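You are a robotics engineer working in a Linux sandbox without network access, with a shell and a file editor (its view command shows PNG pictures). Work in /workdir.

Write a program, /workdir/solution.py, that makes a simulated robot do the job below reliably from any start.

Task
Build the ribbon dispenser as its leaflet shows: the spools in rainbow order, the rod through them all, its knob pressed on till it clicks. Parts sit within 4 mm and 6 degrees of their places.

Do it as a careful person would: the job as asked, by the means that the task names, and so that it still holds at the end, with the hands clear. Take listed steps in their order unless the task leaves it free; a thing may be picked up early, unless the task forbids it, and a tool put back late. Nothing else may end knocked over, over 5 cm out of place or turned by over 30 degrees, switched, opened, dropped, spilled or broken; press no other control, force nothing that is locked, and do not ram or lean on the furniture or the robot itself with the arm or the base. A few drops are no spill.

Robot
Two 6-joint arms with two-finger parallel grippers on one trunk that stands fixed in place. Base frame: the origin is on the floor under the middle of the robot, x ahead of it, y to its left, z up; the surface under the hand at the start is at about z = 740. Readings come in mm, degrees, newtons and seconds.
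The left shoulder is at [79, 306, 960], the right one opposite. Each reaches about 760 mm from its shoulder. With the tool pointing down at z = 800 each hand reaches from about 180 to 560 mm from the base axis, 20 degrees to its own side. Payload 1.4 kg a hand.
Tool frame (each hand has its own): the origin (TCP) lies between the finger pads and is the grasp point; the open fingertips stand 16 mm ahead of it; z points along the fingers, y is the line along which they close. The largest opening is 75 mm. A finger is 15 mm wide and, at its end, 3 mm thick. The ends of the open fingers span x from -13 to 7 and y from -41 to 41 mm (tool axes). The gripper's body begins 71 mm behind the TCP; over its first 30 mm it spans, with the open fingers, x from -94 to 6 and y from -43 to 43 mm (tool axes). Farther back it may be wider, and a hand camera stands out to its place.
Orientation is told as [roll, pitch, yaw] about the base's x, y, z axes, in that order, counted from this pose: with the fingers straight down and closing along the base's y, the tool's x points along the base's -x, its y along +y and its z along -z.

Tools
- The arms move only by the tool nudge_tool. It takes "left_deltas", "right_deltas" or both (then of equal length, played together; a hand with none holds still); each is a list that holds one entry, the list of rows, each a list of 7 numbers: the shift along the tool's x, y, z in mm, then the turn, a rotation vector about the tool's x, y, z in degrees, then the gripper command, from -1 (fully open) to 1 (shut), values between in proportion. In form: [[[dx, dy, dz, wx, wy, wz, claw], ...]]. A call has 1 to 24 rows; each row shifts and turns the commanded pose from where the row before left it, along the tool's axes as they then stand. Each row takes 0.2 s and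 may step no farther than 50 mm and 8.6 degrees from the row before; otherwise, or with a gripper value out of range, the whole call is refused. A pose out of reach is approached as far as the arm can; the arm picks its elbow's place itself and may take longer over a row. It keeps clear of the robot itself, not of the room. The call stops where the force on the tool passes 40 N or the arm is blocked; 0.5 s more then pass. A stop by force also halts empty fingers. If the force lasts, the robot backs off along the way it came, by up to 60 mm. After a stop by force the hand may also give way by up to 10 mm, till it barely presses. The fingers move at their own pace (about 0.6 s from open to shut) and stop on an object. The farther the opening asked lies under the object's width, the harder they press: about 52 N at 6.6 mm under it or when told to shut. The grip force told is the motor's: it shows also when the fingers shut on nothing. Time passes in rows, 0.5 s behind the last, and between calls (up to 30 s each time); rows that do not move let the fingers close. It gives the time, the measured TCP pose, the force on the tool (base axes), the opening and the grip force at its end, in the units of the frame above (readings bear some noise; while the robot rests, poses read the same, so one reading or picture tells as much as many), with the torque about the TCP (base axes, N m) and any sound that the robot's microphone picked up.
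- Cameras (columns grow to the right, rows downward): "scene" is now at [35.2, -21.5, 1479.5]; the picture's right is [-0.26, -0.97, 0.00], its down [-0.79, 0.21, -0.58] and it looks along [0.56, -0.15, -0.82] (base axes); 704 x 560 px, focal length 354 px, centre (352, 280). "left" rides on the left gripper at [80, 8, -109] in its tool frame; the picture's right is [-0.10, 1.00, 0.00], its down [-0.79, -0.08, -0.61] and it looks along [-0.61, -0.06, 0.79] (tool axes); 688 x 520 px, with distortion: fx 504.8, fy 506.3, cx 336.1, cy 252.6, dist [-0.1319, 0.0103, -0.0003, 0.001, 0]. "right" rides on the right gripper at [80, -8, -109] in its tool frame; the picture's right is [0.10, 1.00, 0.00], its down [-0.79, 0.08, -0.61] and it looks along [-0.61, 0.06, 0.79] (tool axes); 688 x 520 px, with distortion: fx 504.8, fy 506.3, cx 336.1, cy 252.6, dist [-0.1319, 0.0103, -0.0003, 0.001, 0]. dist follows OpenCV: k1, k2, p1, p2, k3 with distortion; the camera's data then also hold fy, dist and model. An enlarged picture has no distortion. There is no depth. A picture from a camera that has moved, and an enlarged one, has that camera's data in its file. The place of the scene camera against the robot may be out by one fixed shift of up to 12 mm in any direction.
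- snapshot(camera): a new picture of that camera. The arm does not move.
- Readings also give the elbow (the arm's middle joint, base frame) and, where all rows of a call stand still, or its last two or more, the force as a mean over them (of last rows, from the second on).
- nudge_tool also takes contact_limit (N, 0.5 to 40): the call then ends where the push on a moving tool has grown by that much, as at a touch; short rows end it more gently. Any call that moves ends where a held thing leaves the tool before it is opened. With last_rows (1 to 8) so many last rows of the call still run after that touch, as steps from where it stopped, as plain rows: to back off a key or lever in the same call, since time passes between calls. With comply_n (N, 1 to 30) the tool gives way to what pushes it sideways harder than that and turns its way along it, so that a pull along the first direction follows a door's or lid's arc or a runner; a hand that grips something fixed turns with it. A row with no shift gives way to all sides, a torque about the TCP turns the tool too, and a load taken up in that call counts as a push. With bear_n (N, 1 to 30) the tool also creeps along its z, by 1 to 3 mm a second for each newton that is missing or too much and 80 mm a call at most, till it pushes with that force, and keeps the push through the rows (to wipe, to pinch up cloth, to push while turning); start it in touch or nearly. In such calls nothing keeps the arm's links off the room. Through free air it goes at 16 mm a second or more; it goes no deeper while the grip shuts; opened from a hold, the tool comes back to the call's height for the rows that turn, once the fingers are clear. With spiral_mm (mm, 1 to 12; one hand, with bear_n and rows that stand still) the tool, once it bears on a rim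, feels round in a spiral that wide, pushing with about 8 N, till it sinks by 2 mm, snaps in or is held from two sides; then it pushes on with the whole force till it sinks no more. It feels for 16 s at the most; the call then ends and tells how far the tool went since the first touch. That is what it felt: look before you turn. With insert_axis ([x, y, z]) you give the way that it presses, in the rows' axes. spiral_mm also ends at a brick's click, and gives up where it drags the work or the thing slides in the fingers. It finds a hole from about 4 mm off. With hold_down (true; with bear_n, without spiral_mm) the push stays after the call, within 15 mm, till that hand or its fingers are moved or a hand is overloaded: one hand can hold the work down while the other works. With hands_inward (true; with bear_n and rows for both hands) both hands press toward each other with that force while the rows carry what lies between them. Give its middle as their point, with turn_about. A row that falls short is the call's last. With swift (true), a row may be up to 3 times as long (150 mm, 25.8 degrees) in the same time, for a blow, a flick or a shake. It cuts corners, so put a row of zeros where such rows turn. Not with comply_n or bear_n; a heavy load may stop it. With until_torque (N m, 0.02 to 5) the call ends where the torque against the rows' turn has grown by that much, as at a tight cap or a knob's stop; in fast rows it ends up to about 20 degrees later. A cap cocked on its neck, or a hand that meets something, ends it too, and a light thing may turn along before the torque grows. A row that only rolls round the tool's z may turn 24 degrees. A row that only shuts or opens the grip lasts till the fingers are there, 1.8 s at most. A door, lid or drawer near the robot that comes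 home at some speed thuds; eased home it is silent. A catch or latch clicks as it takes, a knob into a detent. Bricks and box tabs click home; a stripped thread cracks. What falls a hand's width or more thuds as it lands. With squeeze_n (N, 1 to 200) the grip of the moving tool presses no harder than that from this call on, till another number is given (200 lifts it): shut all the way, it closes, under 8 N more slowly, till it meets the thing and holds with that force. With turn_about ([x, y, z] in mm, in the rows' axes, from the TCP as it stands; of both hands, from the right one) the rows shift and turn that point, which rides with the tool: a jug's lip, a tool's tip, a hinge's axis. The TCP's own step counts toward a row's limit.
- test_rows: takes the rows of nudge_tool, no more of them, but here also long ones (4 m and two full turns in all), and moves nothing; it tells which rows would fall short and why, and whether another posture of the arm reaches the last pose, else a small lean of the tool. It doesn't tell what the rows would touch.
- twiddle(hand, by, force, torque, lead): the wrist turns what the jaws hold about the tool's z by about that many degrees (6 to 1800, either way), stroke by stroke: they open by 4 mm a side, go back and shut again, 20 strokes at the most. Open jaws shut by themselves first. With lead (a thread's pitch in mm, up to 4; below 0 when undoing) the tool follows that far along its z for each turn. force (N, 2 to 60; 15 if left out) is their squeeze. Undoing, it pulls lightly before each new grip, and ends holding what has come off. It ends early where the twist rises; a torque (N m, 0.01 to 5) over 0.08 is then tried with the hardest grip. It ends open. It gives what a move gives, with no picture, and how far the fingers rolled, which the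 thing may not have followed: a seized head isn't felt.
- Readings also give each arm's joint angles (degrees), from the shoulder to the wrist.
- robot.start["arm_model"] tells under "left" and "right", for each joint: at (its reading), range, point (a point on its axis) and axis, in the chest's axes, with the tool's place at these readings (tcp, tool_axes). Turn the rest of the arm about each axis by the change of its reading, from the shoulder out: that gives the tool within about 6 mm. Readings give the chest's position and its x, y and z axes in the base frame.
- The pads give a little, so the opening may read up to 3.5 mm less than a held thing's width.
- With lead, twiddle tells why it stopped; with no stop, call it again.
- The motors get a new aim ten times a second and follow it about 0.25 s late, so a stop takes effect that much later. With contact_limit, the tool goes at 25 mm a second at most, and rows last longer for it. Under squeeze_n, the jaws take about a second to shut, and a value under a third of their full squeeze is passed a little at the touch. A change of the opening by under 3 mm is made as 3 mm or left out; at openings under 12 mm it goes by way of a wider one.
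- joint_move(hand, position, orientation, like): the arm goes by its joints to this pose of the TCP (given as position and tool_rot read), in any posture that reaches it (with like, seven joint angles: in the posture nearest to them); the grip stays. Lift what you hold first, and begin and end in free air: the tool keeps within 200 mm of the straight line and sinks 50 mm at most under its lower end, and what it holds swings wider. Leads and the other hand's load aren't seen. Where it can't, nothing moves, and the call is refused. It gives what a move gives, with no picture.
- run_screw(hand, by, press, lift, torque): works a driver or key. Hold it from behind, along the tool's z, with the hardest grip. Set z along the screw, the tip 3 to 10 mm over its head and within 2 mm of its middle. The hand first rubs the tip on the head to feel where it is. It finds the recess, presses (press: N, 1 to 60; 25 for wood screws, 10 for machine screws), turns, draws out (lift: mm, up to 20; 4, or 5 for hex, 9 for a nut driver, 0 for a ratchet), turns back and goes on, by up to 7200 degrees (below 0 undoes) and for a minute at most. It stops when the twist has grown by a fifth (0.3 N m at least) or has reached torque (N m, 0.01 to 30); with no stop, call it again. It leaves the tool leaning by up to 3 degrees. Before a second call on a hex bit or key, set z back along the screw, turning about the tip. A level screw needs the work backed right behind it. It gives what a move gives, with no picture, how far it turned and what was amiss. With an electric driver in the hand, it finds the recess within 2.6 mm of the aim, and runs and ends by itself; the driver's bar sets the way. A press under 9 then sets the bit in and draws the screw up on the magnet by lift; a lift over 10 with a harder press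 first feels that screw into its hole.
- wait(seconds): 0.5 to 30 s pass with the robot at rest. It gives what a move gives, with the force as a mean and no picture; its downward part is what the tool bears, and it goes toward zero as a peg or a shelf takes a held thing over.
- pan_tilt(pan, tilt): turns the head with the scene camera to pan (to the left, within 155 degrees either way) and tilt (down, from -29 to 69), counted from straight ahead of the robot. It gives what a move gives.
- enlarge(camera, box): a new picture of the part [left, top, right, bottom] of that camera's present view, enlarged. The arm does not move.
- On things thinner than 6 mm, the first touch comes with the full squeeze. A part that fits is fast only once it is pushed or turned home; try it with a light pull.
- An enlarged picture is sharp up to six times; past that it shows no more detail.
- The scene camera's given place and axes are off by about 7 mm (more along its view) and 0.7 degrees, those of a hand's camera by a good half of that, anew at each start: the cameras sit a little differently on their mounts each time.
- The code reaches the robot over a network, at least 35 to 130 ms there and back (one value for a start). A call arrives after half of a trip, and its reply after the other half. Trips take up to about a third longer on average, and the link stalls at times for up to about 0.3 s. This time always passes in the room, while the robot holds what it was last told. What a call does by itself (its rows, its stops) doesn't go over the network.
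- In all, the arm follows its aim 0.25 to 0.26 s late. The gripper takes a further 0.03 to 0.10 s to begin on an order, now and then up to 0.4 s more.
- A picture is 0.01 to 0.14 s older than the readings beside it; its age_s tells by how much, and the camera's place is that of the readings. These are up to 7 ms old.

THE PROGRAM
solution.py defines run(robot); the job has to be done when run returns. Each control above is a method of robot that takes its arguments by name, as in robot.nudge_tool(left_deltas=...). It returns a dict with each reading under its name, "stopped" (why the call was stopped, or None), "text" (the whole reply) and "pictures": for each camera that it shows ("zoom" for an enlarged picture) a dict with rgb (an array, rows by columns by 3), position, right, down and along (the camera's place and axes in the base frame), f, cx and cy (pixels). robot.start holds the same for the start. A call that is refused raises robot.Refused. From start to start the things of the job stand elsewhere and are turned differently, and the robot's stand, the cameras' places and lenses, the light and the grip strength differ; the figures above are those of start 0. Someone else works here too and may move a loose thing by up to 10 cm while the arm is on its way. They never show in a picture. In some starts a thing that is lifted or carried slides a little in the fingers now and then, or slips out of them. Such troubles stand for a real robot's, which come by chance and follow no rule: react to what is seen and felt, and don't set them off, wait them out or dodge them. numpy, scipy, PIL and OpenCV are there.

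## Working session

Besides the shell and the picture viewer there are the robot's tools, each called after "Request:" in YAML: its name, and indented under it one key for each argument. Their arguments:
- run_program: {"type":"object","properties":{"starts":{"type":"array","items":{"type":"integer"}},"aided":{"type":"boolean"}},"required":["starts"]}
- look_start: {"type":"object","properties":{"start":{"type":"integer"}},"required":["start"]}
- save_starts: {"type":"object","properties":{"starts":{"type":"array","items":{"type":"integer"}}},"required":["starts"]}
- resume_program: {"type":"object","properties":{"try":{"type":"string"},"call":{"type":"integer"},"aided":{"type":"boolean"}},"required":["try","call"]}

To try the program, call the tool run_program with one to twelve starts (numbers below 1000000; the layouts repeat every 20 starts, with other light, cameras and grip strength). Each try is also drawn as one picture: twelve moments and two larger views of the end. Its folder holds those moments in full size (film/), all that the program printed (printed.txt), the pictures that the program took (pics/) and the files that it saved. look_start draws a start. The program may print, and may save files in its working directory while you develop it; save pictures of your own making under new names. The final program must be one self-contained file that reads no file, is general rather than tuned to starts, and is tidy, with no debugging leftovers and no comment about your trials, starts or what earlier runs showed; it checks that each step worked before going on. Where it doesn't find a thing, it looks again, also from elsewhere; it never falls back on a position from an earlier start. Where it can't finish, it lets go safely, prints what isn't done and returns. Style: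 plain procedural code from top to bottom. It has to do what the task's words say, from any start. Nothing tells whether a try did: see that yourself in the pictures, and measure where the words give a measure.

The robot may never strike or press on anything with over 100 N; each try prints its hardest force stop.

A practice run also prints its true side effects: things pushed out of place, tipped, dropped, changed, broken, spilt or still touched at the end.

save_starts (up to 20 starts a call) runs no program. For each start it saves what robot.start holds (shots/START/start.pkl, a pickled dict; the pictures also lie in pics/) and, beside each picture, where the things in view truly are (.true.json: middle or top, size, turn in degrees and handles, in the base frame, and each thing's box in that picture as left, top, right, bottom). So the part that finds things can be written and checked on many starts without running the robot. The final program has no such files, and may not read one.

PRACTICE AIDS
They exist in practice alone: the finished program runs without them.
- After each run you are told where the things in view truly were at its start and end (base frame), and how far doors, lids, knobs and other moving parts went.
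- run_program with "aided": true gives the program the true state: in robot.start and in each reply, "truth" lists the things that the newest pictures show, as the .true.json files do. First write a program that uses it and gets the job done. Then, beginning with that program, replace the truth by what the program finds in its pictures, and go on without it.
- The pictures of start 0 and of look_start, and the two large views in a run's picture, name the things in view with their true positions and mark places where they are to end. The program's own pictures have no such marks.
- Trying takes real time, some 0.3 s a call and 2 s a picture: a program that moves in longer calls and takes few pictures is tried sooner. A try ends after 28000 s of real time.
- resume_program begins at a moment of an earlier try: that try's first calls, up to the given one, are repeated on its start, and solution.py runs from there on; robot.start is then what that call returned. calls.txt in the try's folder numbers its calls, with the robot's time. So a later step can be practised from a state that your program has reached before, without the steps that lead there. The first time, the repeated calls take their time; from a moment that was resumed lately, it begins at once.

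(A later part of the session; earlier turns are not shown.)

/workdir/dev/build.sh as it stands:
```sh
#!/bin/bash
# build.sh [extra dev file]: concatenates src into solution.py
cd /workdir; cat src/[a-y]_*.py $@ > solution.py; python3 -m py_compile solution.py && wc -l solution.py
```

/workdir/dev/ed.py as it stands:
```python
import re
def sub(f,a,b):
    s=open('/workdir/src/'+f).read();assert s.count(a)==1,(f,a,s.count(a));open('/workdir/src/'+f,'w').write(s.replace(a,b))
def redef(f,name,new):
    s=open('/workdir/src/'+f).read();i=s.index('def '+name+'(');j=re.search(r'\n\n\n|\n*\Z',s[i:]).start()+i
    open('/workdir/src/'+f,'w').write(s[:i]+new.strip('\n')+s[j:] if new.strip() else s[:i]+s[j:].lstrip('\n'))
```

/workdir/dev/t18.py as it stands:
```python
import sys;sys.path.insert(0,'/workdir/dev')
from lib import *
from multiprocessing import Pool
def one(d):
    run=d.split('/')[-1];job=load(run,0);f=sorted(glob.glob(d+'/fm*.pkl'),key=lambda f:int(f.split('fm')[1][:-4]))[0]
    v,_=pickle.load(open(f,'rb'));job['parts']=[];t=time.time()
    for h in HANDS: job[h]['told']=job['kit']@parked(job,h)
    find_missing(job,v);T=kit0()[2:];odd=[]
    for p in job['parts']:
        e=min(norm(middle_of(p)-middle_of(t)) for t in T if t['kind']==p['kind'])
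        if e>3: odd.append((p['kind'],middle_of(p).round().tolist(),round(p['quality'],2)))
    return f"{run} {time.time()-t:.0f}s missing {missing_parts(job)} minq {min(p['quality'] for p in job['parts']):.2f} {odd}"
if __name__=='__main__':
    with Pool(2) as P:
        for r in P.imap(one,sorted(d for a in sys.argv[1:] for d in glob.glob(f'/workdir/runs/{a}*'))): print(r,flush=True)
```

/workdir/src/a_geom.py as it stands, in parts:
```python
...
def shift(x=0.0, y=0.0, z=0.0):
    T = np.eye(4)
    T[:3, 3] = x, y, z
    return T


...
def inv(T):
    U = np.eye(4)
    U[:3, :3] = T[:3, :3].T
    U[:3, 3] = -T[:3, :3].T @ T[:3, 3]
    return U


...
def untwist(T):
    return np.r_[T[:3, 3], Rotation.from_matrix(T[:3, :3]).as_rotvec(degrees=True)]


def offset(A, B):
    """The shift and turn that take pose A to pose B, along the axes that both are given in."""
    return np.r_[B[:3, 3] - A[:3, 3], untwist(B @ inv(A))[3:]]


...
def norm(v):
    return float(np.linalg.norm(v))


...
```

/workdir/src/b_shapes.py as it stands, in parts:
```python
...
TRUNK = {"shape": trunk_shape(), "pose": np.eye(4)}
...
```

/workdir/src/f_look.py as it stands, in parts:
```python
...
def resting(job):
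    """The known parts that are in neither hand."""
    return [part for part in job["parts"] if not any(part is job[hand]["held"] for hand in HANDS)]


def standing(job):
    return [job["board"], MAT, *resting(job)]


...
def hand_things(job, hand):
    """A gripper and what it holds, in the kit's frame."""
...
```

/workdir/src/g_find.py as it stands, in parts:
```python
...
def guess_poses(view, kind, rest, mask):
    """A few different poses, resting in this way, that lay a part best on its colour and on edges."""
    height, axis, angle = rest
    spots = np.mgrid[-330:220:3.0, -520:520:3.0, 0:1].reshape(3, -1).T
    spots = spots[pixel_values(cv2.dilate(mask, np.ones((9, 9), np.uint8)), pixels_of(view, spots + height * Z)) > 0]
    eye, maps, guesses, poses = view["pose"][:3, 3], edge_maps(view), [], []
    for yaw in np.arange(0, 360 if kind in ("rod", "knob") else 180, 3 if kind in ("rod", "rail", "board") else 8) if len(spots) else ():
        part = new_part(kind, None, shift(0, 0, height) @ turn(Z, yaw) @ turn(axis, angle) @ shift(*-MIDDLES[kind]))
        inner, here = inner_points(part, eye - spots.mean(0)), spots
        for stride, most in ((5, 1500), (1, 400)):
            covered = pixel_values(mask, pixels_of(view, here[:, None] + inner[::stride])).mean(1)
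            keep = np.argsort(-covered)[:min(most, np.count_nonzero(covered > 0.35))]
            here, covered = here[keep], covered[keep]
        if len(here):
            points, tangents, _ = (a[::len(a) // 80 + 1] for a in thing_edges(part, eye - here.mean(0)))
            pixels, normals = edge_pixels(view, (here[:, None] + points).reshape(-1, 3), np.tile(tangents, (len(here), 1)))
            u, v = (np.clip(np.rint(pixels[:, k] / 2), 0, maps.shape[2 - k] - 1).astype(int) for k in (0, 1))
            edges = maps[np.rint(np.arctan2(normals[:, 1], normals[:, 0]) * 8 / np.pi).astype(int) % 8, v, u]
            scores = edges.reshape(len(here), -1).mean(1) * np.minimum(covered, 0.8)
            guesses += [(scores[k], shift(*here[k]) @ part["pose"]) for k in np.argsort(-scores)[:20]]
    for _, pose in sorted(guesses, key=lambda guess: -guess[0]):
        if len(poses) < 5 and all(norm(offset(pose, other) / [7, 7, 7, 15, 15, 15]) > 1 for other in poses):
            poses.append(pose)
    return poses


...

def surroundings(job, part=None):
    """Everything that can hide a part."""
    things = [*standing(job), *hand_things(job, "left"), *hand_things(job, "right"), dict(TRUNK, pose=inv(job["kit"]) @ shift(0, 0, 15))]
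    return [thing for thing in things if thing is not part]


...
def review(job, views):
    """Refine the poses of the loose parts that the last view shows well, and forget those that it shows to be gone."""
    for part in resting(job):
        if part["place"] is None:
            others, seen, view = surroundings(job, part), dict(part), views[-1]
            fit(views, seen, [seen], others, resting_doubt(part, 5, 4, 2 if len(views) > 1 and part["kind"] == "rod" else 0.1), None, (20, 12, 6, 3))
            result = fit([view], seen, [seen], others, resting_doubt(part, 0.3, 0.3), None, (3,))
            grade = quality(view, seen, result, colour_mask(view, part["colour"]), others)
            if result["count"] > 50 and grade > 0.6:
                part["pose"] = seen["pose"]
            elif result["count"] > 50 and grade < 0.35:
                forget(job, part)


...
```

View /workdir/pics/a.png

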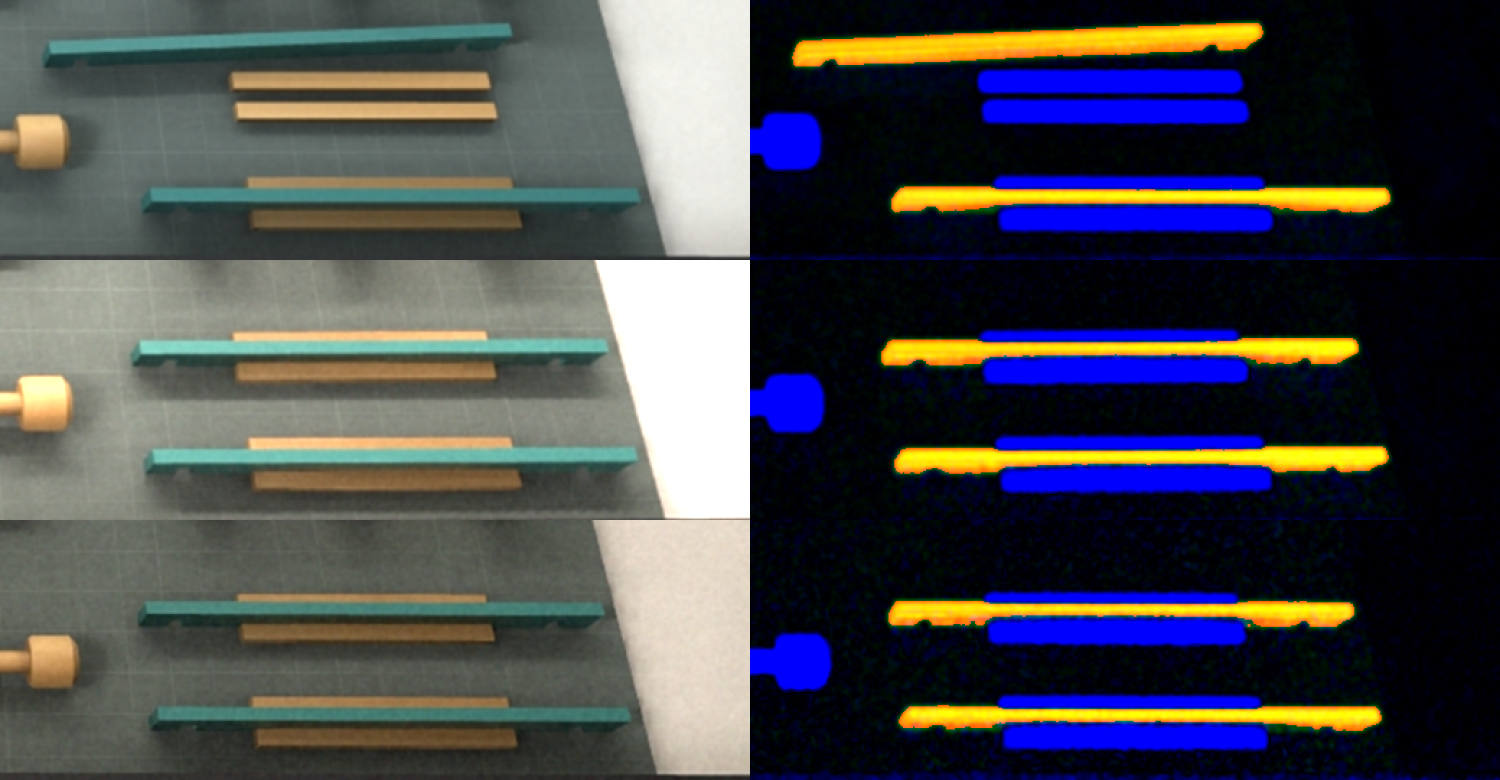

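```bash
cd /workdir; python3 - <<'E'
import sys;sys.path.insert(0,'dev')
from ed import *
sub('g_find.py','''    for _, pose in sorted(guesses, key=lambda guess: -guess[0]):
        if len(poses) < 5 and all(norm(offset(pose, other) / [7, 7, 7, 15, 15, 15]) > 1 for other in poses):''','''    apart = [2.5, 40, 2.5, 5, 5, 5] if kind in ("rod", "rail") else [7, 7, 7, 15, 15, 15]
    for _, pose in sorted(guesses, key=lambda guess: -guess[0]):
        if len(poses) < 6 and all(norm(untwist(inv(pose) @ other) / apart) > 1 for other in poses):''')
sub('g_find.py','[:20]]','[:40]]')
redef('g_find.py','surroundings','''
def surroundings(job, part=None):
    """Everything that can hide a part."""
    return [thing for thing in standing(job) + hand_things(job, "left") + hand_things(job, "right") if thing is not part]
''')
sub('g_find.py','''    for part in resting(job):
        if part["place"] is None:
            others, seen, view = surroundings(job, part), dict(part), views[-1]''','''    view, trunk = views[-1], dict(TRUNK, pose=inv(job["kit"]) @ shift(10, 0, 15))
    for part in resting(job):
        if part["place"] is None:
            others, seen = surroundings(job, part) + [trunk], dict(part)''')
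E
OMP_NUM_THREADS=1 python3 dev/t18.py 022 020 019 | grep -v "missing \[\] minq 0.[78]. \[\]"
```

```text
019_start29 11s missing [] minq 0.68 []
019_start50 11s missing [] minq 0.63 [('divider', [66.0, 216.0, 37.0], 0.63)]
020_start31 11s missing [] minq 0.75 [('rail', [-192.0, -251.0, 10.0], 0.92)]
020_start34 10s missing [] minq 0.74 [('rail', [-86.0, -316.0, 10.0], 0.93)]
020_start35 10s missing [] minq 0.74 [('rail', [-87.0, -241.0, 10.0], 0.95)]
020_start38 10s missing [('rail', 'teal')] minq 0.75 []
020_start41 10s missing [] minq 0.72 [('rail', [-87.0, -226.0, 10.0], 0.93)]
022_start51 11s missing [] minq 0.75 [('rail', [-192.0, -251.0, 10.0], 0.88)]
022_start58 9s missing [('rail', 'teal')] minq 0.79 []
022_start61 10s missing [] minq 0.75 [('rail', [-87.0, -226.0, 10.0], 0.93)]
```

```bash
cd /workdir; dev/build.sh dev/z_dev.py
```

```text
1891 solution.py
```

Request:
run_program:
  starts: [45,58,61,51,84,90,33,39,27,76,62,74]

```text
start 45: the program ran to its end; ended at 910 s after 923 calls; force stops 0; side effects: none; picture: runs/024_start45/film.png
truly, at the start (base frame, mm): wooden end plate middle [395.0, 340.0, 788.0], turned -90.0 degrees; wooden end plate middle [395.0, 295.0, 788.0], turned -90.0 degrees; white divider middle [440.0, 240.0, 783.0], turned -90.0 degrees; white divider middle [440.0, 195.0, 783.0], turned -90.0 degrees; white divider middle [440.0, 150.0, 783.0], turned -90.0 degrees; white divider middle [345.0, 240.0, 783.0], turned -90.0 degrees; white divider middle [345.0, 195.0, 783.0], turned -90.0 degrees; red satin spool middle [340.0, -290.0, 774.0], turned 180.0 degrees; orange satin spool middle [440.0, -220.0, 774.0], turned 180.0 degrees; yellow satin spool middle [340.0, -360.0, 774.0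], turned 180.0 degrees; green satin spool middle [440.0, -360.0, 774.0], turned 180.0 degrees; blue satin spool middle [340.0, -220.0, 774.0], turned 180.0 degrees; purple satin spool middle [440.0, -290.0, 774.0], turned 180.0 degrees; wooden spool rod middle [235.0, -29.0, 762.0], turned -16.0 degrees; teal notched rail middle [260.0, -285.0, 756.0], turned -90.0 degrees; teal notched rail middle [210.0, -285.0, 756.0], turned -90.0 degrees
truly, at the end (base frame, mm): wooden end plate middle [371.0, 71.0, 796.0], turned -90.0 degrees; wooden end plate middle [371.0, -111.0, 796.0], turned -90.0 degrees; white divider middle [371.0, 40.0, 791.0], turned -90.0 degrees; white divider middle [371.0, 10.0, 791.0], turned -90.0 degrees; white divider middle [370.0, -20.0, 791.0], turned -90.0 degrees; white divider middle [371.0, -50.0, 791.0], turned -90.0 degrees; white divider middle [370.0, -80.0, 791.0], turned -90.0 degrees; red satin spool middle [370.0, 56.0, 794.0], turned 179.0 degrees; orange satin spool middle [372.0, 24.0, 794.0], turned 0.0 degrees; yellow satin spool middle [371.0, -4.0, 794.0], turned 0.0 degrees; green satin spool middle [372.0, -36.0, 795.0], turned 179.0 degrees; blue satin spool middle [371.0, -64.0, 795.0], turned 0.0 degrees; purple satin spool middle [371.0, -95.0, 794.0], turned 0.0 degrees; wooden spool rod middle [371.0, -24.0, 793.0], turned 0.0 degrees; teal notched rail middle [334.0, -20.0, 828.0], turned -90.0 degrees; teal notched rail middle [407.0, -20.0, 828.0], turned 90.0 degrees
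DONE []

start 58: the program ran to its end; ended at 1931 s after 1607 calls; force stops 0; side effects: none; picture: runs/024_start58/film.png
truly, at the start (base frame, mm): wooden end plate middle [395.0, 290.0, 788.0], turned -90.0 degrees; wooden end plate middle [395.0, 245.0, 788.0], turned -90.0 degrees; white divider middle [440.0, 145.0, 783.0], turned -90.0 degrees; white divider middle [440.0, 100.0, 783.0], turned -90.0 degrees; white divider middle [345.0, 190.0, 783.0], turned -90.0 degrees; white divider middle [345.0, 145.0, 783.0], turned -90.0 degrees; red satin spool middle [340.0, -340.0, 774.0], turned 180.0 degrees; orange satin spool middle [440.0, -270.0, 774.0], turned 180.0 degrees; yellow satin spool middle [340.0, -410.0, 774.0], turned 180.0 degrees; green satin spool middle [440.0, -410.0, 774.0], turned 180.0 degrees; blue satin spool middle [340.0, -270.0, 774.0], turned 180.0 degrees; purple satin spool middle [440.0, -340.0, 774.0], turned 180.0 degrees; wooden spool rod middle [235.0, -79.0, 762.0], turned -16.0 degrees; teal notched rail middle [183.0, -395.0, 756.0], turned 88.0 degrees; teal notched rail middle [210.0, -335.0, 756.0], turned -90.0 degrees; teal end knob middle [260.0, 130.0, 758.0], turned -89.0 degrees
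truly, at the end (base frame, mm): wooden end plate middle [373.0, 21.0, 796.0], turned -90.0 degrees; wooden end plate middle [374.0, -161.0, 796.0], turned -90.0 degrees; white divider middle [373.0, -10.0, 791.0], turned -90.0 degrees; white divider middle [373.0, -70.0, 791.0], turned -90.0 degrees; white divider middle [373.0, -40.0, 791.0], turned -90.0 degrees; white divider middle [373.0, -130.0, 791.0], turned -90.0 degrees; white divider middle [373.0, -100.0, 791.0], turned -90.0 degrees; red satin spool middle [374.0, 3.0, 794.0], turned 0.0 degrees; orange satin spool middle [375.0, -27.0, 794.0], turned 0.0 degrees; yellow satin spool middle [374.0, -57.0, 794.0], turned 0.0 degrees; green satin spool middle [374.0, -85.0, 795.0], turned 0.0 degrees; blue satin spool middle [374.0, -115.0, 794.0], turned -180.0 degrees; purple satin spool middle [373.0, -146.0, 794.0], turned 0.0 degrees; wooden spool rod middle [373.0, -74.0, 793.0], turned 0.0 degrees; teal notched rail middle [337.0, -70.0, 828.0], turned -90.0 degrees; teal notched rail middle [410.0, -70.0, 828.0], turned 90.0 degrees
lookround 28 ('plate', 'wood')
lookround 740 ('spool', 'orange')
lookround 1199 ('rail', 'teal')
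lookround 1223 ('rail', 'teal')
DONE []

start 61: the program ran to its end; ended at 870 s after 898 calls; force stops 0; side effects: none; picture: runs/024_start61/film.png
truly, at the start (base frame, mm): wooden end plate middle [395.0, 340.0, 788.0], turned -90.0 degrees; wooden end plate middle [395.0, 295.0, 788.0], turned -90.0 degrees; white divider middle [440.0, 240.0, 783.0], turned -90.0 degrees; white divider middle [440.0, 195.0, 783.0], turned -90.0 degrees; white divider middle [440.0, 150.0, 783.0], turned -90.0 degrees; white divider middle [345.0, 240.0, 783.0], turned -90.0 degrees; white divider middle [345.0, 195.0, 783.0], turned -90.0 degrees; red satin spool middle [340.0, -290.0, 774.0], turned -180.0 degrees; orange satin spool middle [440.0, -220.0, 774.0], turned -180.0 degrees; yellow satin spool middle [340.0, -360.0, 774.0], turned -180.0 degrees; green satin spool middle [440.0, -360.0, 774.0], turned -180.0 degrees; blue satin spool middle [340.0, -220.0, 774.0], turned -180.0 degrees; purple satin spool middle [440.0, -290.0, 774.0], turned -180.0 degrees; wooden spool rod middle [235.0, -29.0, 762.0], turned -16.0 degrees; teal notched rail middle [283.0, -246.0, 756.0], turned -88.0 degrees; teal notched rail middle [210.0, -285.0, 756.0], turned -90.0 degrees
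truly, at the end (base frame, mm): wooden end plate middle [371.0, 71.0, 796.0], turned -90.0 degrees; wooden end plate middle [371.0, -111.0, 796.0], turned -90.0 degrees; white divider middle [371.0, 40.0, 791.0], turned -90.0 degrees; white divider middle [370.0, 10.0, 791.0], turned -90.0 degrees; white divider middle [371.0, -20.0, 791.0], turned -90.0 degrees; white divider middle [370.0, -50.0, 791.0], turned -90.0 degrees; white divider middle [371.0, -80.0, 791.0], turned -90.0 degrees; red satin spool middle [371.0, 55.0, 794.0], turned 180.0 degrees; orange satin spool middle [371.0, 26.0, 795.0], turned -180.0 degrees; yellow satin spool middle [371.0, -3.0, 794.0], turned 0.0 degrees; green satin spool middle [372.0, -35.0, 794.0], turned 0.0 degrees; blue satin spool middle [371.0, -64.0, 794.0], turned 180.0 degrees; purple satin spool middle [371.0, -95.0, 794.0], turned 0.0 degrees; wooden spool rod middle [371.0, -24.0, 793.0], turned -1.0 degrees; teal notched rail middle [334.0, -20.0, 828.0], turned -90.0 degrees; teal notched rail middle [408.0, -20.0, 828.0], turned 90.0 degrees
DONE []

start 51: the program ran to its end; ended at 866 s after 920 calls; force stops 0; side effects: none; picture: runs/024_start51/film.png
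truly, at the start (base frame, mm): wooden end plate middle [545.0, 340.0, 788.0], turned -90.0 degrees; wooden end plate middle [545.0, 295.0, 788.0], turned -90.0 degrees; white divider middle [590.0, 240.0, 783.0], turned -90.0 degrees; white divider middle [590.0, 195.0, 783.0], turned -90.0 degrees; white divider middle [590.0, 150.0, 783.0], turned -90.0 degrees; white divider middle [495.0, 240.0, 783.0], turned -90.0 degrees; white divider middle [495.0, 195.0, 783.0], turned -90.0 degrees; red satin spool middle [490.0, -290.0, 774.0], turned -180.0 degrees; orange satin spool middle [590.0, -220.0, 774.0], turned -180.0 degrees; yellow satin spool middle [490.0, -360.0, 774.0], turned -180.0 degrees; green satin spool middle [590.0, -360.0, 774.0], turned -180.0 degrees; blue satin spool middle [490.0, -220.0, 774.0], turned -180.0 degrees; purple satin spool middle [590.0, -290.0, 774.0], turned -180.0 degrees; wooden spool rod middle [385.0, -29.0, 762.0], turned -16.0 degrees; teal notched rail middle [410.0, -285.0, 756.0], turned -90.0 degrees; teal notched rail middle [328.0, -271.0, 756.0], turned -89.0 degrees
truly, at the end (base frame, mm): wooden end plate middle [520.0, 71.0, 796.0], turned -90.0 degrees; wooden end plate middle [521.0, -111.0, 796.0], turned -90.0 degrees; white divider middle [521.0, 40.0, 791.0], turned -90.0 degrees; white divider middle [521.0, 10.0, 791.0], turned -90.0 degrees; white divider middle [521.0, -20.0, 791.0], turned -90.0 degrees; white divider middle [521.0, -50.0, 791.0], turned -90.0 degrees; white divider middle [521.0, -80.0, 791.0], turned -90.0 degrees; red satin spool middle [518.0, 55.0, 794.0], turned 0.0 degrees; orange satin spool middle [523.0, 27.0, 794.0], turned 0.0 degrees; yellow satin spool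 middle [520.0, -4.0, 795.0], turned 0.0 degrees; green satin spool middle [519.0, -35.0, 794.0], turned 0.0 degrees; blue satin spool middle [521.0, -65.0, 795.0], turned 0.0 degrees; purple satin spool middle [520.0, -95.0, 795.0], turned 0.0 degrees; wooden spool rod middle [520.0, -24.0, 793.0], turned 0.0 degrees; teal notched rail middle [484.0, -20.0, 828.0], turned 90.0 degrees; teal notched rail middle [557.0, -19.0, 828.0], turned -90.0 degrees
DONE []

start 84: the program ran to its end; ended at 989 s after 1050 calls; force stops 0; side effects: none; picture: runs/024_start84/film.png
truly, at the start (base frame, mm): wooden end plate middle [545.0, 290.0, 788.0], turned -90.0 degrees; wooden end plate middle [545.0, 245.0, 788.0], turned -90.0 degrees; white divider middle [590.0, 190.0, 783.0], turned -90.0 degrees; white divider middle [590.0, 145.0, 783.0], turned -90.0 degrees; white divider middle [590.0, 100.0, 783.0], turned -90.0 degrees; white divider middle [495.0, 190.0, 783.0], turned -90.0 degrees; white divider middle [495.0, 145.0, 783.0], turned -90.0 degrees; red satin spool middle [490.0, -340.0, 774.0], turned 180.0 degrees; orange satin spool middle [590.0, -270.0, 774.0], turned 180.0 degrees; yellow satin spool middle [490.0, -410.0, 774.0], turned 180.0 degrees; green satin spool middle [590.0, -410.0, 774.0], turned 180.0 degrees; blue satin spool middle [490.0, -270.0, 774.0], turned 180.0 degrees; wooden spool rod middle [385.0, -79.0, 762.0], turned -16.0 degrees; teal notched rail middle [410.0, -335.0, 756.0], turned -90.0 degrees; teal notched rail middle [360.0, -335.0, 756.0], turned -90.0 degrees; teal end knob middle [410.0, 130.0, 758.0], turned -89.0 degrees
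truly, at the end (base frame, mm): wooden end plate middle [521.0, 21.0, 796.0], turned -90.0 degrees; wooden end plate middle [521.0, -161.0, 796.0], turned -90.0 degrees; white divider middle [521.0, -10.0, 791.0], turned -90.0 degrees; white divider middle [521.0, -40.0, 791.0], turned -90.0 degrees; white divider middle [521.0, -70.0, 791.0], turned -90.0 degrees; white divider middle [521.0, -100.0, 791.0], turned -90.0 degrees; white divider middle [521.0, -130.0, 791.0], turned -90.0 degrees; red satin spool middle [521.0, 6.0, 794.0], turned 1.0 degrees; orange satin spool middle [520.0, -23.0, 794.0], turned 178.0 degrees; yellow satin spool middle [522.0, -53.0, 794.0], turned 0.0 degrees; green satin spool middle [519.0, -83.0, 794.0], turned 0.0 degrees; blue satin spool middle [521.0, -115.0, 794.0], turned 180.0 degrees; purple satin spool middle [520.0, -144.0, 794.0], turned 178.0 degrees; wooden spool rod middle [521.0, -74.0, 793.0], turned 0.0 degrees; teal notched rail middle [484.0, -70.0, 828.0], turned -90.0 degrees; teal notched rail middle [558.0, -70.0, 828.0], turned 90.0 degrees
DONE []

start 90: the program ran to its end; ended at 1103 s after 1047 calls; force stops 0; side effects: none; picture: runs/024_start90/film.png
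truly, at the start (base frame, mm): wooden end plate middle [495.0, 240.0, 788.0], turned -90.0 degrees; wooden end plate middle [495.0, 195.0, 788.0], turned -90.0 degrees; white divider middle [540.0, 140.0, 783.0], turned -90.0 degrees; white divider middle [540.0, 95.0, 783.0], turned -90.0 degrees; white divider middle [540.0, 50.0, 783.0], turned -90.0 degrees; white divider middle [445.0, 140.0, 783.0], turned -90.0 degrees; white divider middle [445.0, 95.0, 783.0], turned -90.0 degrees; red satin spool middle [440.0, -390.0, 774.0], turned 180.0 degrees; orange satin spool middle [540.0, -320.0, 774.0], turned 180.0 degrees; yellow satin spool middle [440.0, -460.0, 774.0], turned 180.0 degrees; green satin spool middle [540.0, -460.0, 774.0], turned 180.0 degrees; blue satin spool middle [440.0, -320.0, 774.0], turned 180.0 degrees; purple satin spool middle [540.0, -390.0, 774.0], turned 180.0 degrees; wooden spool rod middle [335.0, -129.0, 762.0], turned -16.0 degrees; teal notched rail middle [360.0, -385.0, 756.0], turned -90.0 degrees; teal notched rail middle [310.0, -385.0, 756.0], turned -90.0 degrees
truly, at the end (base frame, mm): wooden end plate middle [471.0, -29.0, 796.0], turned -90.0 degrees; wooden end plate middle [470.0, -211.0, 796.0], turned -90.0 degrees; white divider middle [471.0, -60.0, 791.0], turned -90.0 degrees; white divider middle [471.0, -90.0, 791.0], turned -90.0 degrees; white divider middle [470.0, -120.0, 791.0], turned -90.0 degrees; white divider middle [471.0, -150.0, 791.0], turned -90.0 degrees; white divider middle [470.0, -180.0, 791.0], turned -90.0 degrees; red satin spool middle [471.0, -45.0, 794.0], turned 0.0 degrees; orange satin spool middle [469.0, -77.0, 794.0], turned 180.0 degrees; yellow satin spool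 middle [470.0, -107.0, 794.0], turned -2.0 degrees; green satin spool middle [471.0, -136.0, 794.0], turned 0.0 degrees; blue satin spool middle [470.0, -167.0, 794.0], turned -179.0 degrees; purple satin spool middle [471.0, -195.0, 794.0], turned 0.0 degrees; wooden spool rod middle [471.0, -124.0, 793.0], turned 0.0 degrees; teal notched rail middle [434.0, -120.0, 828.0], turned 90.0 degrees; teal notched rail middle [507.0, -120.0, 828.0], turned 90.0 degrees
DONE []

start 33: the program ran to its end; ended at 926 s after 957 calls; force stops 0; side effects: none; picture: runs/024_start33/film.png
truly, at the start (base frame, mm): wooden end plate middle [445.0, 390.0, 788.0], turned -90.0 degrees; wooden end plate middle [445.0, 345.0, 788.0], turned -90.0 degrees; white divider middle [490.0, 290.0, 783.0], turned -90.0 degrees; white divider middle [490.0, 245.0, 783.0], turned -90.0 degrees; white divider middle [490.0, 200.0, 783.0], turned -90.0 degrees; white divider middle [395.0, 290.0, 783.0], turned -90.0 degrees; white divider middle [395.0, 245.0, 783.0], turned -90.0 degrees; red satin spool middle [390.0, -240.0, 774.0], turned 180.0 degrees; orange satin spool middle [490.0, -170.0, 774.0], turned 180.0 degrees; yellow satin spool middle [390.0, -310.0, 774.0], turned 180.0 degrees; green satin spool middle [490.0, -310.0, 774.0], turned 180.0 degrees; blue satin spool middle [390.0, -170.0, 774.0], turned 180.0 degrees; purple satin spool middle [490.0, -240.0, 774.0], turned 180.0 degrees; wooden spool rod middle [285.0, 21.0, 762.0], turned -16.0 degrees; teal notched rail middle [310.0, -235.0, 756.0], turned -90.0 degrees; teal notched rail middle [260.0, -235.0, 756.0], turned -90.0 degrees
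truly, at the end (base frame, mm): wooden end plate middle [420.0, 121.0, 796.0], turned -90.0 degrees; wooden end plate middle [420.0, -61.0, 796.0], turned -90.0 degrees; white divider middle [421.0, 90.0, 791.0], turned -90.0 degrees; white divider middle [420.0, 60.0, 791.0], turned -90.0 degrees; white divider middle [420.0, 30.0, 791.0], turned -90.0 degrees; white divider middle [420.0, 0.0, 791.0], turned -90.0 degrees; white divider middle [421.0, -30.0, 791.0], turned -90.0 degrees; red satin spool middle [421.0, 105.0, 794.0], turned 174.0 degrees; orange satin spool middle [420.0, 75.0, 795.0], turned 180.0 degrees; yellow satin spool middle [421.0, 45.0, 794.0], turned 0.0 degrees; green satin spool middle [421.0, 17.0, 794.0], turned 0.0 degrees; blue satin spool middle [420.0, -14.0, 795.0], turned -180.0 degrees; purple satin spool middle [421.0, -46.0, 794.0], turned -1.0 degrees; wooden spool rod middle [420.0, 26.0, 793.0], turned 0.0 degrees; teal notched rail middle [383.0, 30.0, 828.0], turned -90.0 degrees; teal notched rail middle [457.0, 29.0, 828.0], turned -90.0 degrees
DONE []

start 39: the program ran to its end; ended at 979 s after 951 calls; force stops 0; side effects: none; picture: runs/024_start39/film.png
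truly, at the start (base frame, mm): wooden end plate middle [445.0, 240.0, 788.0], turned -90.0 degrees; wooden end plate middle [445.0, 195.0, 788.0], turned -90.0 degrees; white divider middle [490.0, 140.0, 783.0], turned -90.0 degrees; white divider middle [490.0, 95.0, 783.0], turned -90.0 degrees; white divider middle [490.0, 50.0, 783.0], turned -90.0 degrees; white divider middle [395.0, 140.0, 783.0], turned -90.0 degrees; white divider middle [395.0, 95.0, 783.0], turned -90.0 degrees; red satin spool middle [390.0, -390.0, 774.0], turned 180.0 degrees; orange satin spool middle [490.0, -320.0, 774.0], turned 180.0 degrees; yellow satin spool middle [390.0, -460.0, 774.0], turned 180.0 degrees; green satin spool middle [490.0, -460.0, 774.0], turned 180.0 degrees; blue satin spool middle [390.0, -320.0, 774.0], turned 180.0 degrees; purple satin spool middle [490.0, -390.0, 774.0], turned 180.0 degrees; wooden spool rod middle [285.0, -129.0, 762.0], turned -16.0 degrees; teal notched rail middle [310.0, -385.0, 756.0], turned -90.0 degrees; teal notched rail middle [260.0, -385.0, 756.0], turned -90.0 degrees
truly, at the end (base frame, mm): wooden end plate middle [421.0, -29.0, 796.0], turned -90.0 degrees; wooden end plate middle [421.0, -211.0, 796.0], turned -90.0 degrees; white divider middle [421.0, -60.0, 791.0], turned -90.0 degrees; white divider middle [420.0, -90.0, 791.0], turned -90.0 degrees; white divider middle [421.0, -120.0, 791.0], turned -90.0 degrees; white divider middle [421.0, -150.0, 791.0], turned -90.0 degrees; white divider middle [421.0, -180.0, 791.0], turned -90.0 degrees; red satin spool middle [421.0, -47.0, 794.0], turned -1.0 degrees; orange satin spool middle [421.0, -77.0, 794.0], turned -179.0 degrees; yellow satin spool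 middle [421.0, -106.0, 795.0], turned 0.0 degrees; green satin spool middle [421.0, -137.0, 794.0], turned 0.0 degrees; blue satin spool middle [421.0, -165.0, 794.0], turned 180.0 degrees; purple satin spool middle [420.0, -195.0, 794.0], turned 0.0 degrees; wooden spool rod middle [421.0, -125.0, 793.0], turned 0.0 degrees; teal notched rail middle [384.0, -120.0, 828.0], turned -90.0 degrees; teal notched rail middle [458.0, -120.0, 828.0], turned -90.0 degrees
DONE []

start 27: the program ran to its end; ended at 899 s after 907 calls; force stops 0; side effects: none; picture: runs/024_start27/film.png
truly, at the start (base frame, mm): wooden end plate middle [395.0, 340.0, 788.0], turned -90.0 degrees; wooden end plate middle [395.0, 295.0, 788.0], turned -90.0 degrees; white divider middle [440.0, 240.0, 783.0], turned -90.0 degrees; white divider middle [440.0, 195.0, 783.0], turned -90.0 degrees; white divider middle [440.0, 150.0, 783.0], turned -90.0 degrees; white divider middle [345.0, 240.0, 783.0], turned -90.0 degrees; white divider middle [345.0, 195.0, 783.0], turned -90.0 degrees; red satin spool middle [340.0, -290.0, 774.0], turned 180.0 degrees; orange satin spool middle [440.0, -220.0, 774.0], turned 180.0 degrees; yellow satin spool middle [340.0, -360.0, 774.0], turned 180.0 degrees; green satin spool middle [440.0, -360.0, 774.0], turned 180.0 degrees; blue satin spool middle [340.0, -220.0, 774.0], turned 180.0 degrees; purple satin spool middle [440.0, -290.0, 774.0], turned 180.0 degrees; wooden spool rod middle [235.0, -29.0, 762.0], turned -16.0 degrees; teal notched rail middle [260.0, -285.0, 756.0], turned -90.0 degrees; teal notched rail middle [210.0, -285.0, 756.0], turned -90.0 degrees
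truly, at the end (base frame, mm): wooden end plate middle [371.0, 71.0, 796.0], turned -90.0 degrees; wooden end plate middle [370.0, -111.0, 796.0], turned -90.0 degrees; white divider middle [371.0, 40.0, 791.0], turned -90.0 degrees; white divider middle [370.0, 10.0, 791.0], turned -90.0 degrees; white divider middle [371.0, -20.0, 791.0], turned -90.0 degrees; white divider middle [371.0, -50.0, 791.0], turned -90.0 degrees; white divider middle [371.0, -80.0, 791.0], turned -90.0 degrees; red satin spool middle [371.0, 57.0, 794.0], turned 178.0 degrees; orange satin spool middle [371.0, 23.0, 794.0], turned -101.0 degrees; yellow satin spool middle [371.0, -5.0, 795.0], turned 0.0 degrees; green satin spool middle [371.0, -36.0, 794.0], turned 0.0 degrees; blue satin spool middle [371.0, -66.0, 794.0], turned 0.0 degrees; purple satin spool middle [371.0, -96.0, 794.0], turned 180.0 degrees; wooden spool rod middle [371.0, -24.0, 793.0], turned 0.0 degrees; teal notched rail middle [334.0, -20.0, 828.0], turned -90.0 degrees; teal notched rail middle [407.0, -20.0, 828.0], turned 90.0 degrees
DONE []

start 76: the program ran to its end; ended at 908 s after 902 calls; force stops 0; side effects: none; picture: runs/024_start76/film.png
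truly, at the start (base frame, mm): wooden end plate middle [445.0, 340.0, 788.0], turned -90.0 degrees; wooden end plate middle [445.0, 295.0, 788.0], turned -90.0 degrees; white divider middle [490.0, 195.0, 783.0], turned -90.0 degrees; white divider middle [490.0, 150.0, 783.0], turned -90.0 degrees; white divider middle [395.0, 240.0, 783.0], turned -90.0 degrees; white divider middle [395.0, 195.0, 783.0], turned -90.0 degrees; red satin spool middle [390.0, -290.0, 774.0], turned 180.0 degrees; orange satin spool middle [490.0, -220.0, 774.0], turned 180.0 degrees; yellow satin spool middle [390.0, -360.0, 774.0], turned 180.0 degrees; green satin spool middle [490.0, -360.0, 774.0], turned 180.0 degrees; blue satin spool middle [390.0, -220.0, 774.0], turned 180.0 degrees; purple satin spool middle [490.0, -290.0, 774.0], turned 180.0 degrees; wooden spool rod middle [285.0, -29.0, 762.0], turned -16.0 degrees; teal notched rail middle [310.0, -285.0, 756.0], turned -90.0 degrees; teal notched rail middle [260.0, -285.0, 756.0], turned -90.0 degrees; teal end knob middle [310.0, 180.0, 758.0], turned -89.0 degrees
truly, at the end (base frame, mm): wooden end plate middle [421.0, 71.0, 796.0], turned -90.0 degrees; wooden end plate middle [421.0, -111.0, 796.0], turned -90.0 degrees; white divider middle [421.0, 40.0, 791.0], turned -90.0 degrees; white divider middle [420.0, 10.0, 791.0], turned -90.0 degrees; white divider middle [420.0, -20.0, 791.0], turned -90.0 degrees; white divider middle [421.0, -50.0, 791.0], turned -90.0 degrees; white divider middle [421.0, -80.0, 791.0], turned -90.0 degrees; red satin spool middle [421.0, 54.0, 794.0], turned 0.0 degrees; orange satin spool middle [421.0, 23.0, 794.0], turned 0.0 degrees; yellow satin spool middle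 [421.0, -6.0, 795.0], turned 180.0 degrees; green satin spool middle [421.0, -35.0, 794.0], turned 0.0 degrees; blue satin spool middle [421.0, -65.0, 794.0], turned 180.0 degrees; purple satin spool middle [420.0, -96.0, 794.0], turned -1.0 degrees; wooden spool rod middle [421.0, -24.0, 793.0], turned 0.0 degrees; teal notched rail middle [384.0, -20.0, 828.0], turned -90.0 degrees; teal notched rail middle [457.0, -20.0, 828.0], turned -90.0 degrees
DONE []

start 62: the program ran to its end; ended at 917 s after 914 calls; force stops 0; side effects: none; picture: runs/024_start62/film.png
truly, at the start (base frame, mm): wooden end plate middle [395.0, 340.0, 788.0], turned -90.0 degrees; wooden end plate middle [395.0, 295.0, 788.0], turned -90.0 degrees; white divider middle [440.0, 240.0, 783.0], turned -90.0 degrees; white divider middle [440.0, 195.0, 783.0], turned -90.0 degrees; white divider middle [440.0, 150.0, 783.0], turned -90.0 degrees; white divider middle [345.0, 240.0, 783.0], turned -90.0 degrees; white divider middle [345.0, 195.0, 783.0], turned -90.0 degrees; red satin spool middle [340.0, -290.0, 774.0], turned 180.0 degrees; orange satin spool middle [440.0, -220.0, 774.0], turned 180.0 degrees; yellow satin spool middle [340.0, -360.0, 774.0], turned 180.0 degrees; green satin spool middle [440.0, -360.0, 774.0], turned 180.0 degrees; blue satin spool middle [340.0, -220.0, 774.0], turned 180.0 degrees; purple satin spool middle [440.0, -290.0, 774.0], turned 180.0 degrees; wooden spool rod middle [235.0, -29.0, 762.0], turned -16.0 degrees; teal notched rail middle [260.0, -285.0, 756.0], turned -90.0 degrees; teal notched rail middle [210.0, -285.0, 756.0], turned -90.0 degrees
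truly, at the end (base frame, mm): wooden end plate middle [370.0, 71.0, 796.0], turned -90.0 degrees; wooden end plate middle [371.0, -111.0, 796.0], turned -90.0 degrees; white divider middle [371.0, 40.0, 791.0], turned -90.0 degrees; white divider middle [370.0, 10.0, 791.0], turned -90.0 degrees; white divider middle [371.0, -20.0, 791.0], turned -90.0 degrees; white divider middle [370.0, -50.0, 791.0], turned -90.0 degrees; white divider middle [371.0, -80.0, 791.0], turned -90.0 degrees; red satin spool middle [371.0, 56.0, 794.0], turned 180.0 degrees; orange satin spool middle [371.0, 23.0, 794.0], turned -180.0 degrees; yellow satin spool middle [370.0, -5.0, 795.0], turned 0.0 degrees; green satin spool middle [370.0, -37.0, 794.0], turned 180.0 degrees; blue satin spool middle [370.0, -65.0, 795.0], turned -179.0 degrees; purple satin spool middle [371.0, -96.0, 794.0], turned -1.0 degrees; wooden spool rod middle [371.0, -24.0, 793.0], turned 0.0 degrees; teal notched rail middle [333.0, -20.0, 828.0], turned -90.0 degrees; teal notched rail middle [407.0, -20.0, 828.0], turned 90.0 degrees
DONE []

start 74: the program ran to its end; ended at 778 s after 658 calls; force stops 0; side effects: none; picture: runs/024_start74/film.png
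truly, at the start (base frame, mm): wooden end plate middle [445.0, 290.0, 788.0], turned -90.0 degrees; wooden end plate middle [445.0, 245.0, 788.0], turned -90.0 degrees; white divider middle [490.0, 190.0, 783.0], turned -90.0 degrees; white divider middle [490.0, 145.0, 783.0], turned -90.0 degrees; white divider middle [490.0, 100.0, 783.0], turned -90.0 degrees; white divider middle [395.0, 190.0, 783.0], turned -90.0 degrees; white divider middle [395.0, 145.0, 783.0], turned -90.0 degrees; red satin spool middle [390.0, -340.0, 774.0], turned -180.0 degrees; orange satin spool middle [490.0, -270.0, 774.0], turned -180.0 degrees; yellow satin spool middle [390.0, -410.0, 774.0], turned -180.0 degrees; green satin spool middle [490.0, -410.0, 774.0], turned -180.0 degrees; blue satin spool middle [390.0, -270.0, 774.0], turned -180.0 degrees; purple satin spool middle [490.0, -340.0, 774.0], turned -180.0 degrees; wooden spool rod middle [285.0, -79.0, 762.0], turned -16.0 degrees; teal notched rail middle [334.0, -386.0, 756.0], turned 84.0 degrees; teal notched rail middle [260.0, -335.0, 756.0], turned -90.0 degrees
truly, at the end (base frame, mm): wooden end plate middle [420.0, 21.0, 796.0], turned -91.0 degrees; wooden end plate middle [420.0, -161.0, 796.0], turned -90.0 degrees; white divider middle [420.0, -10.0, 791.0], turned -90.0 degrees; white divider middle [420.0, -40.0, 791.0], turned -90.0 degrees; white divider middle [420.0, -70.0, 791.0], turned -90.0 degrees; white divider middle [420.0, -100.0, 791.0], turned -90.0 degrees; white divider middle [421.0, -130.0, 791.0], turned -90.0 degrees; red satin spool middle [422.0, 7.0, 794.0], turned 0.0 degrees; orange satin spool middle [490.0, -270.0, 774.0], turned 180.0 degrees; yellow satin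 spool middle [390.0, -410.0, 774.0], turned 180.0 degrees; green satin spool middle [490.0, -410.0, 774.0], turned 180.0 degrees; blue satin spool middle [390.0, -270.0, 774.0], turned 180.0 degrees; purple satin spool middle [490.0, -340.0, 774.0], turned 180.0 degrees; wooden spool rod middle [285.0, -79.0, 762.0], turned -17.0 degrees; teal notched rail middle [334.0, -386.0, 756.0], turned 84.0 degrees; teal notched rail middle [260.0, -335.0, 756.0], turned -90.0 degrees
lookround 452 ('spool', 'red')
lookround 479 ('spool', 'red')
lookround 518 ('spool', 'red')
lookround 553 ('spool', 'red')
lookround 588 ('spool', 'red')
lookround 623 ('spool', 'red')
FAILED 7
```

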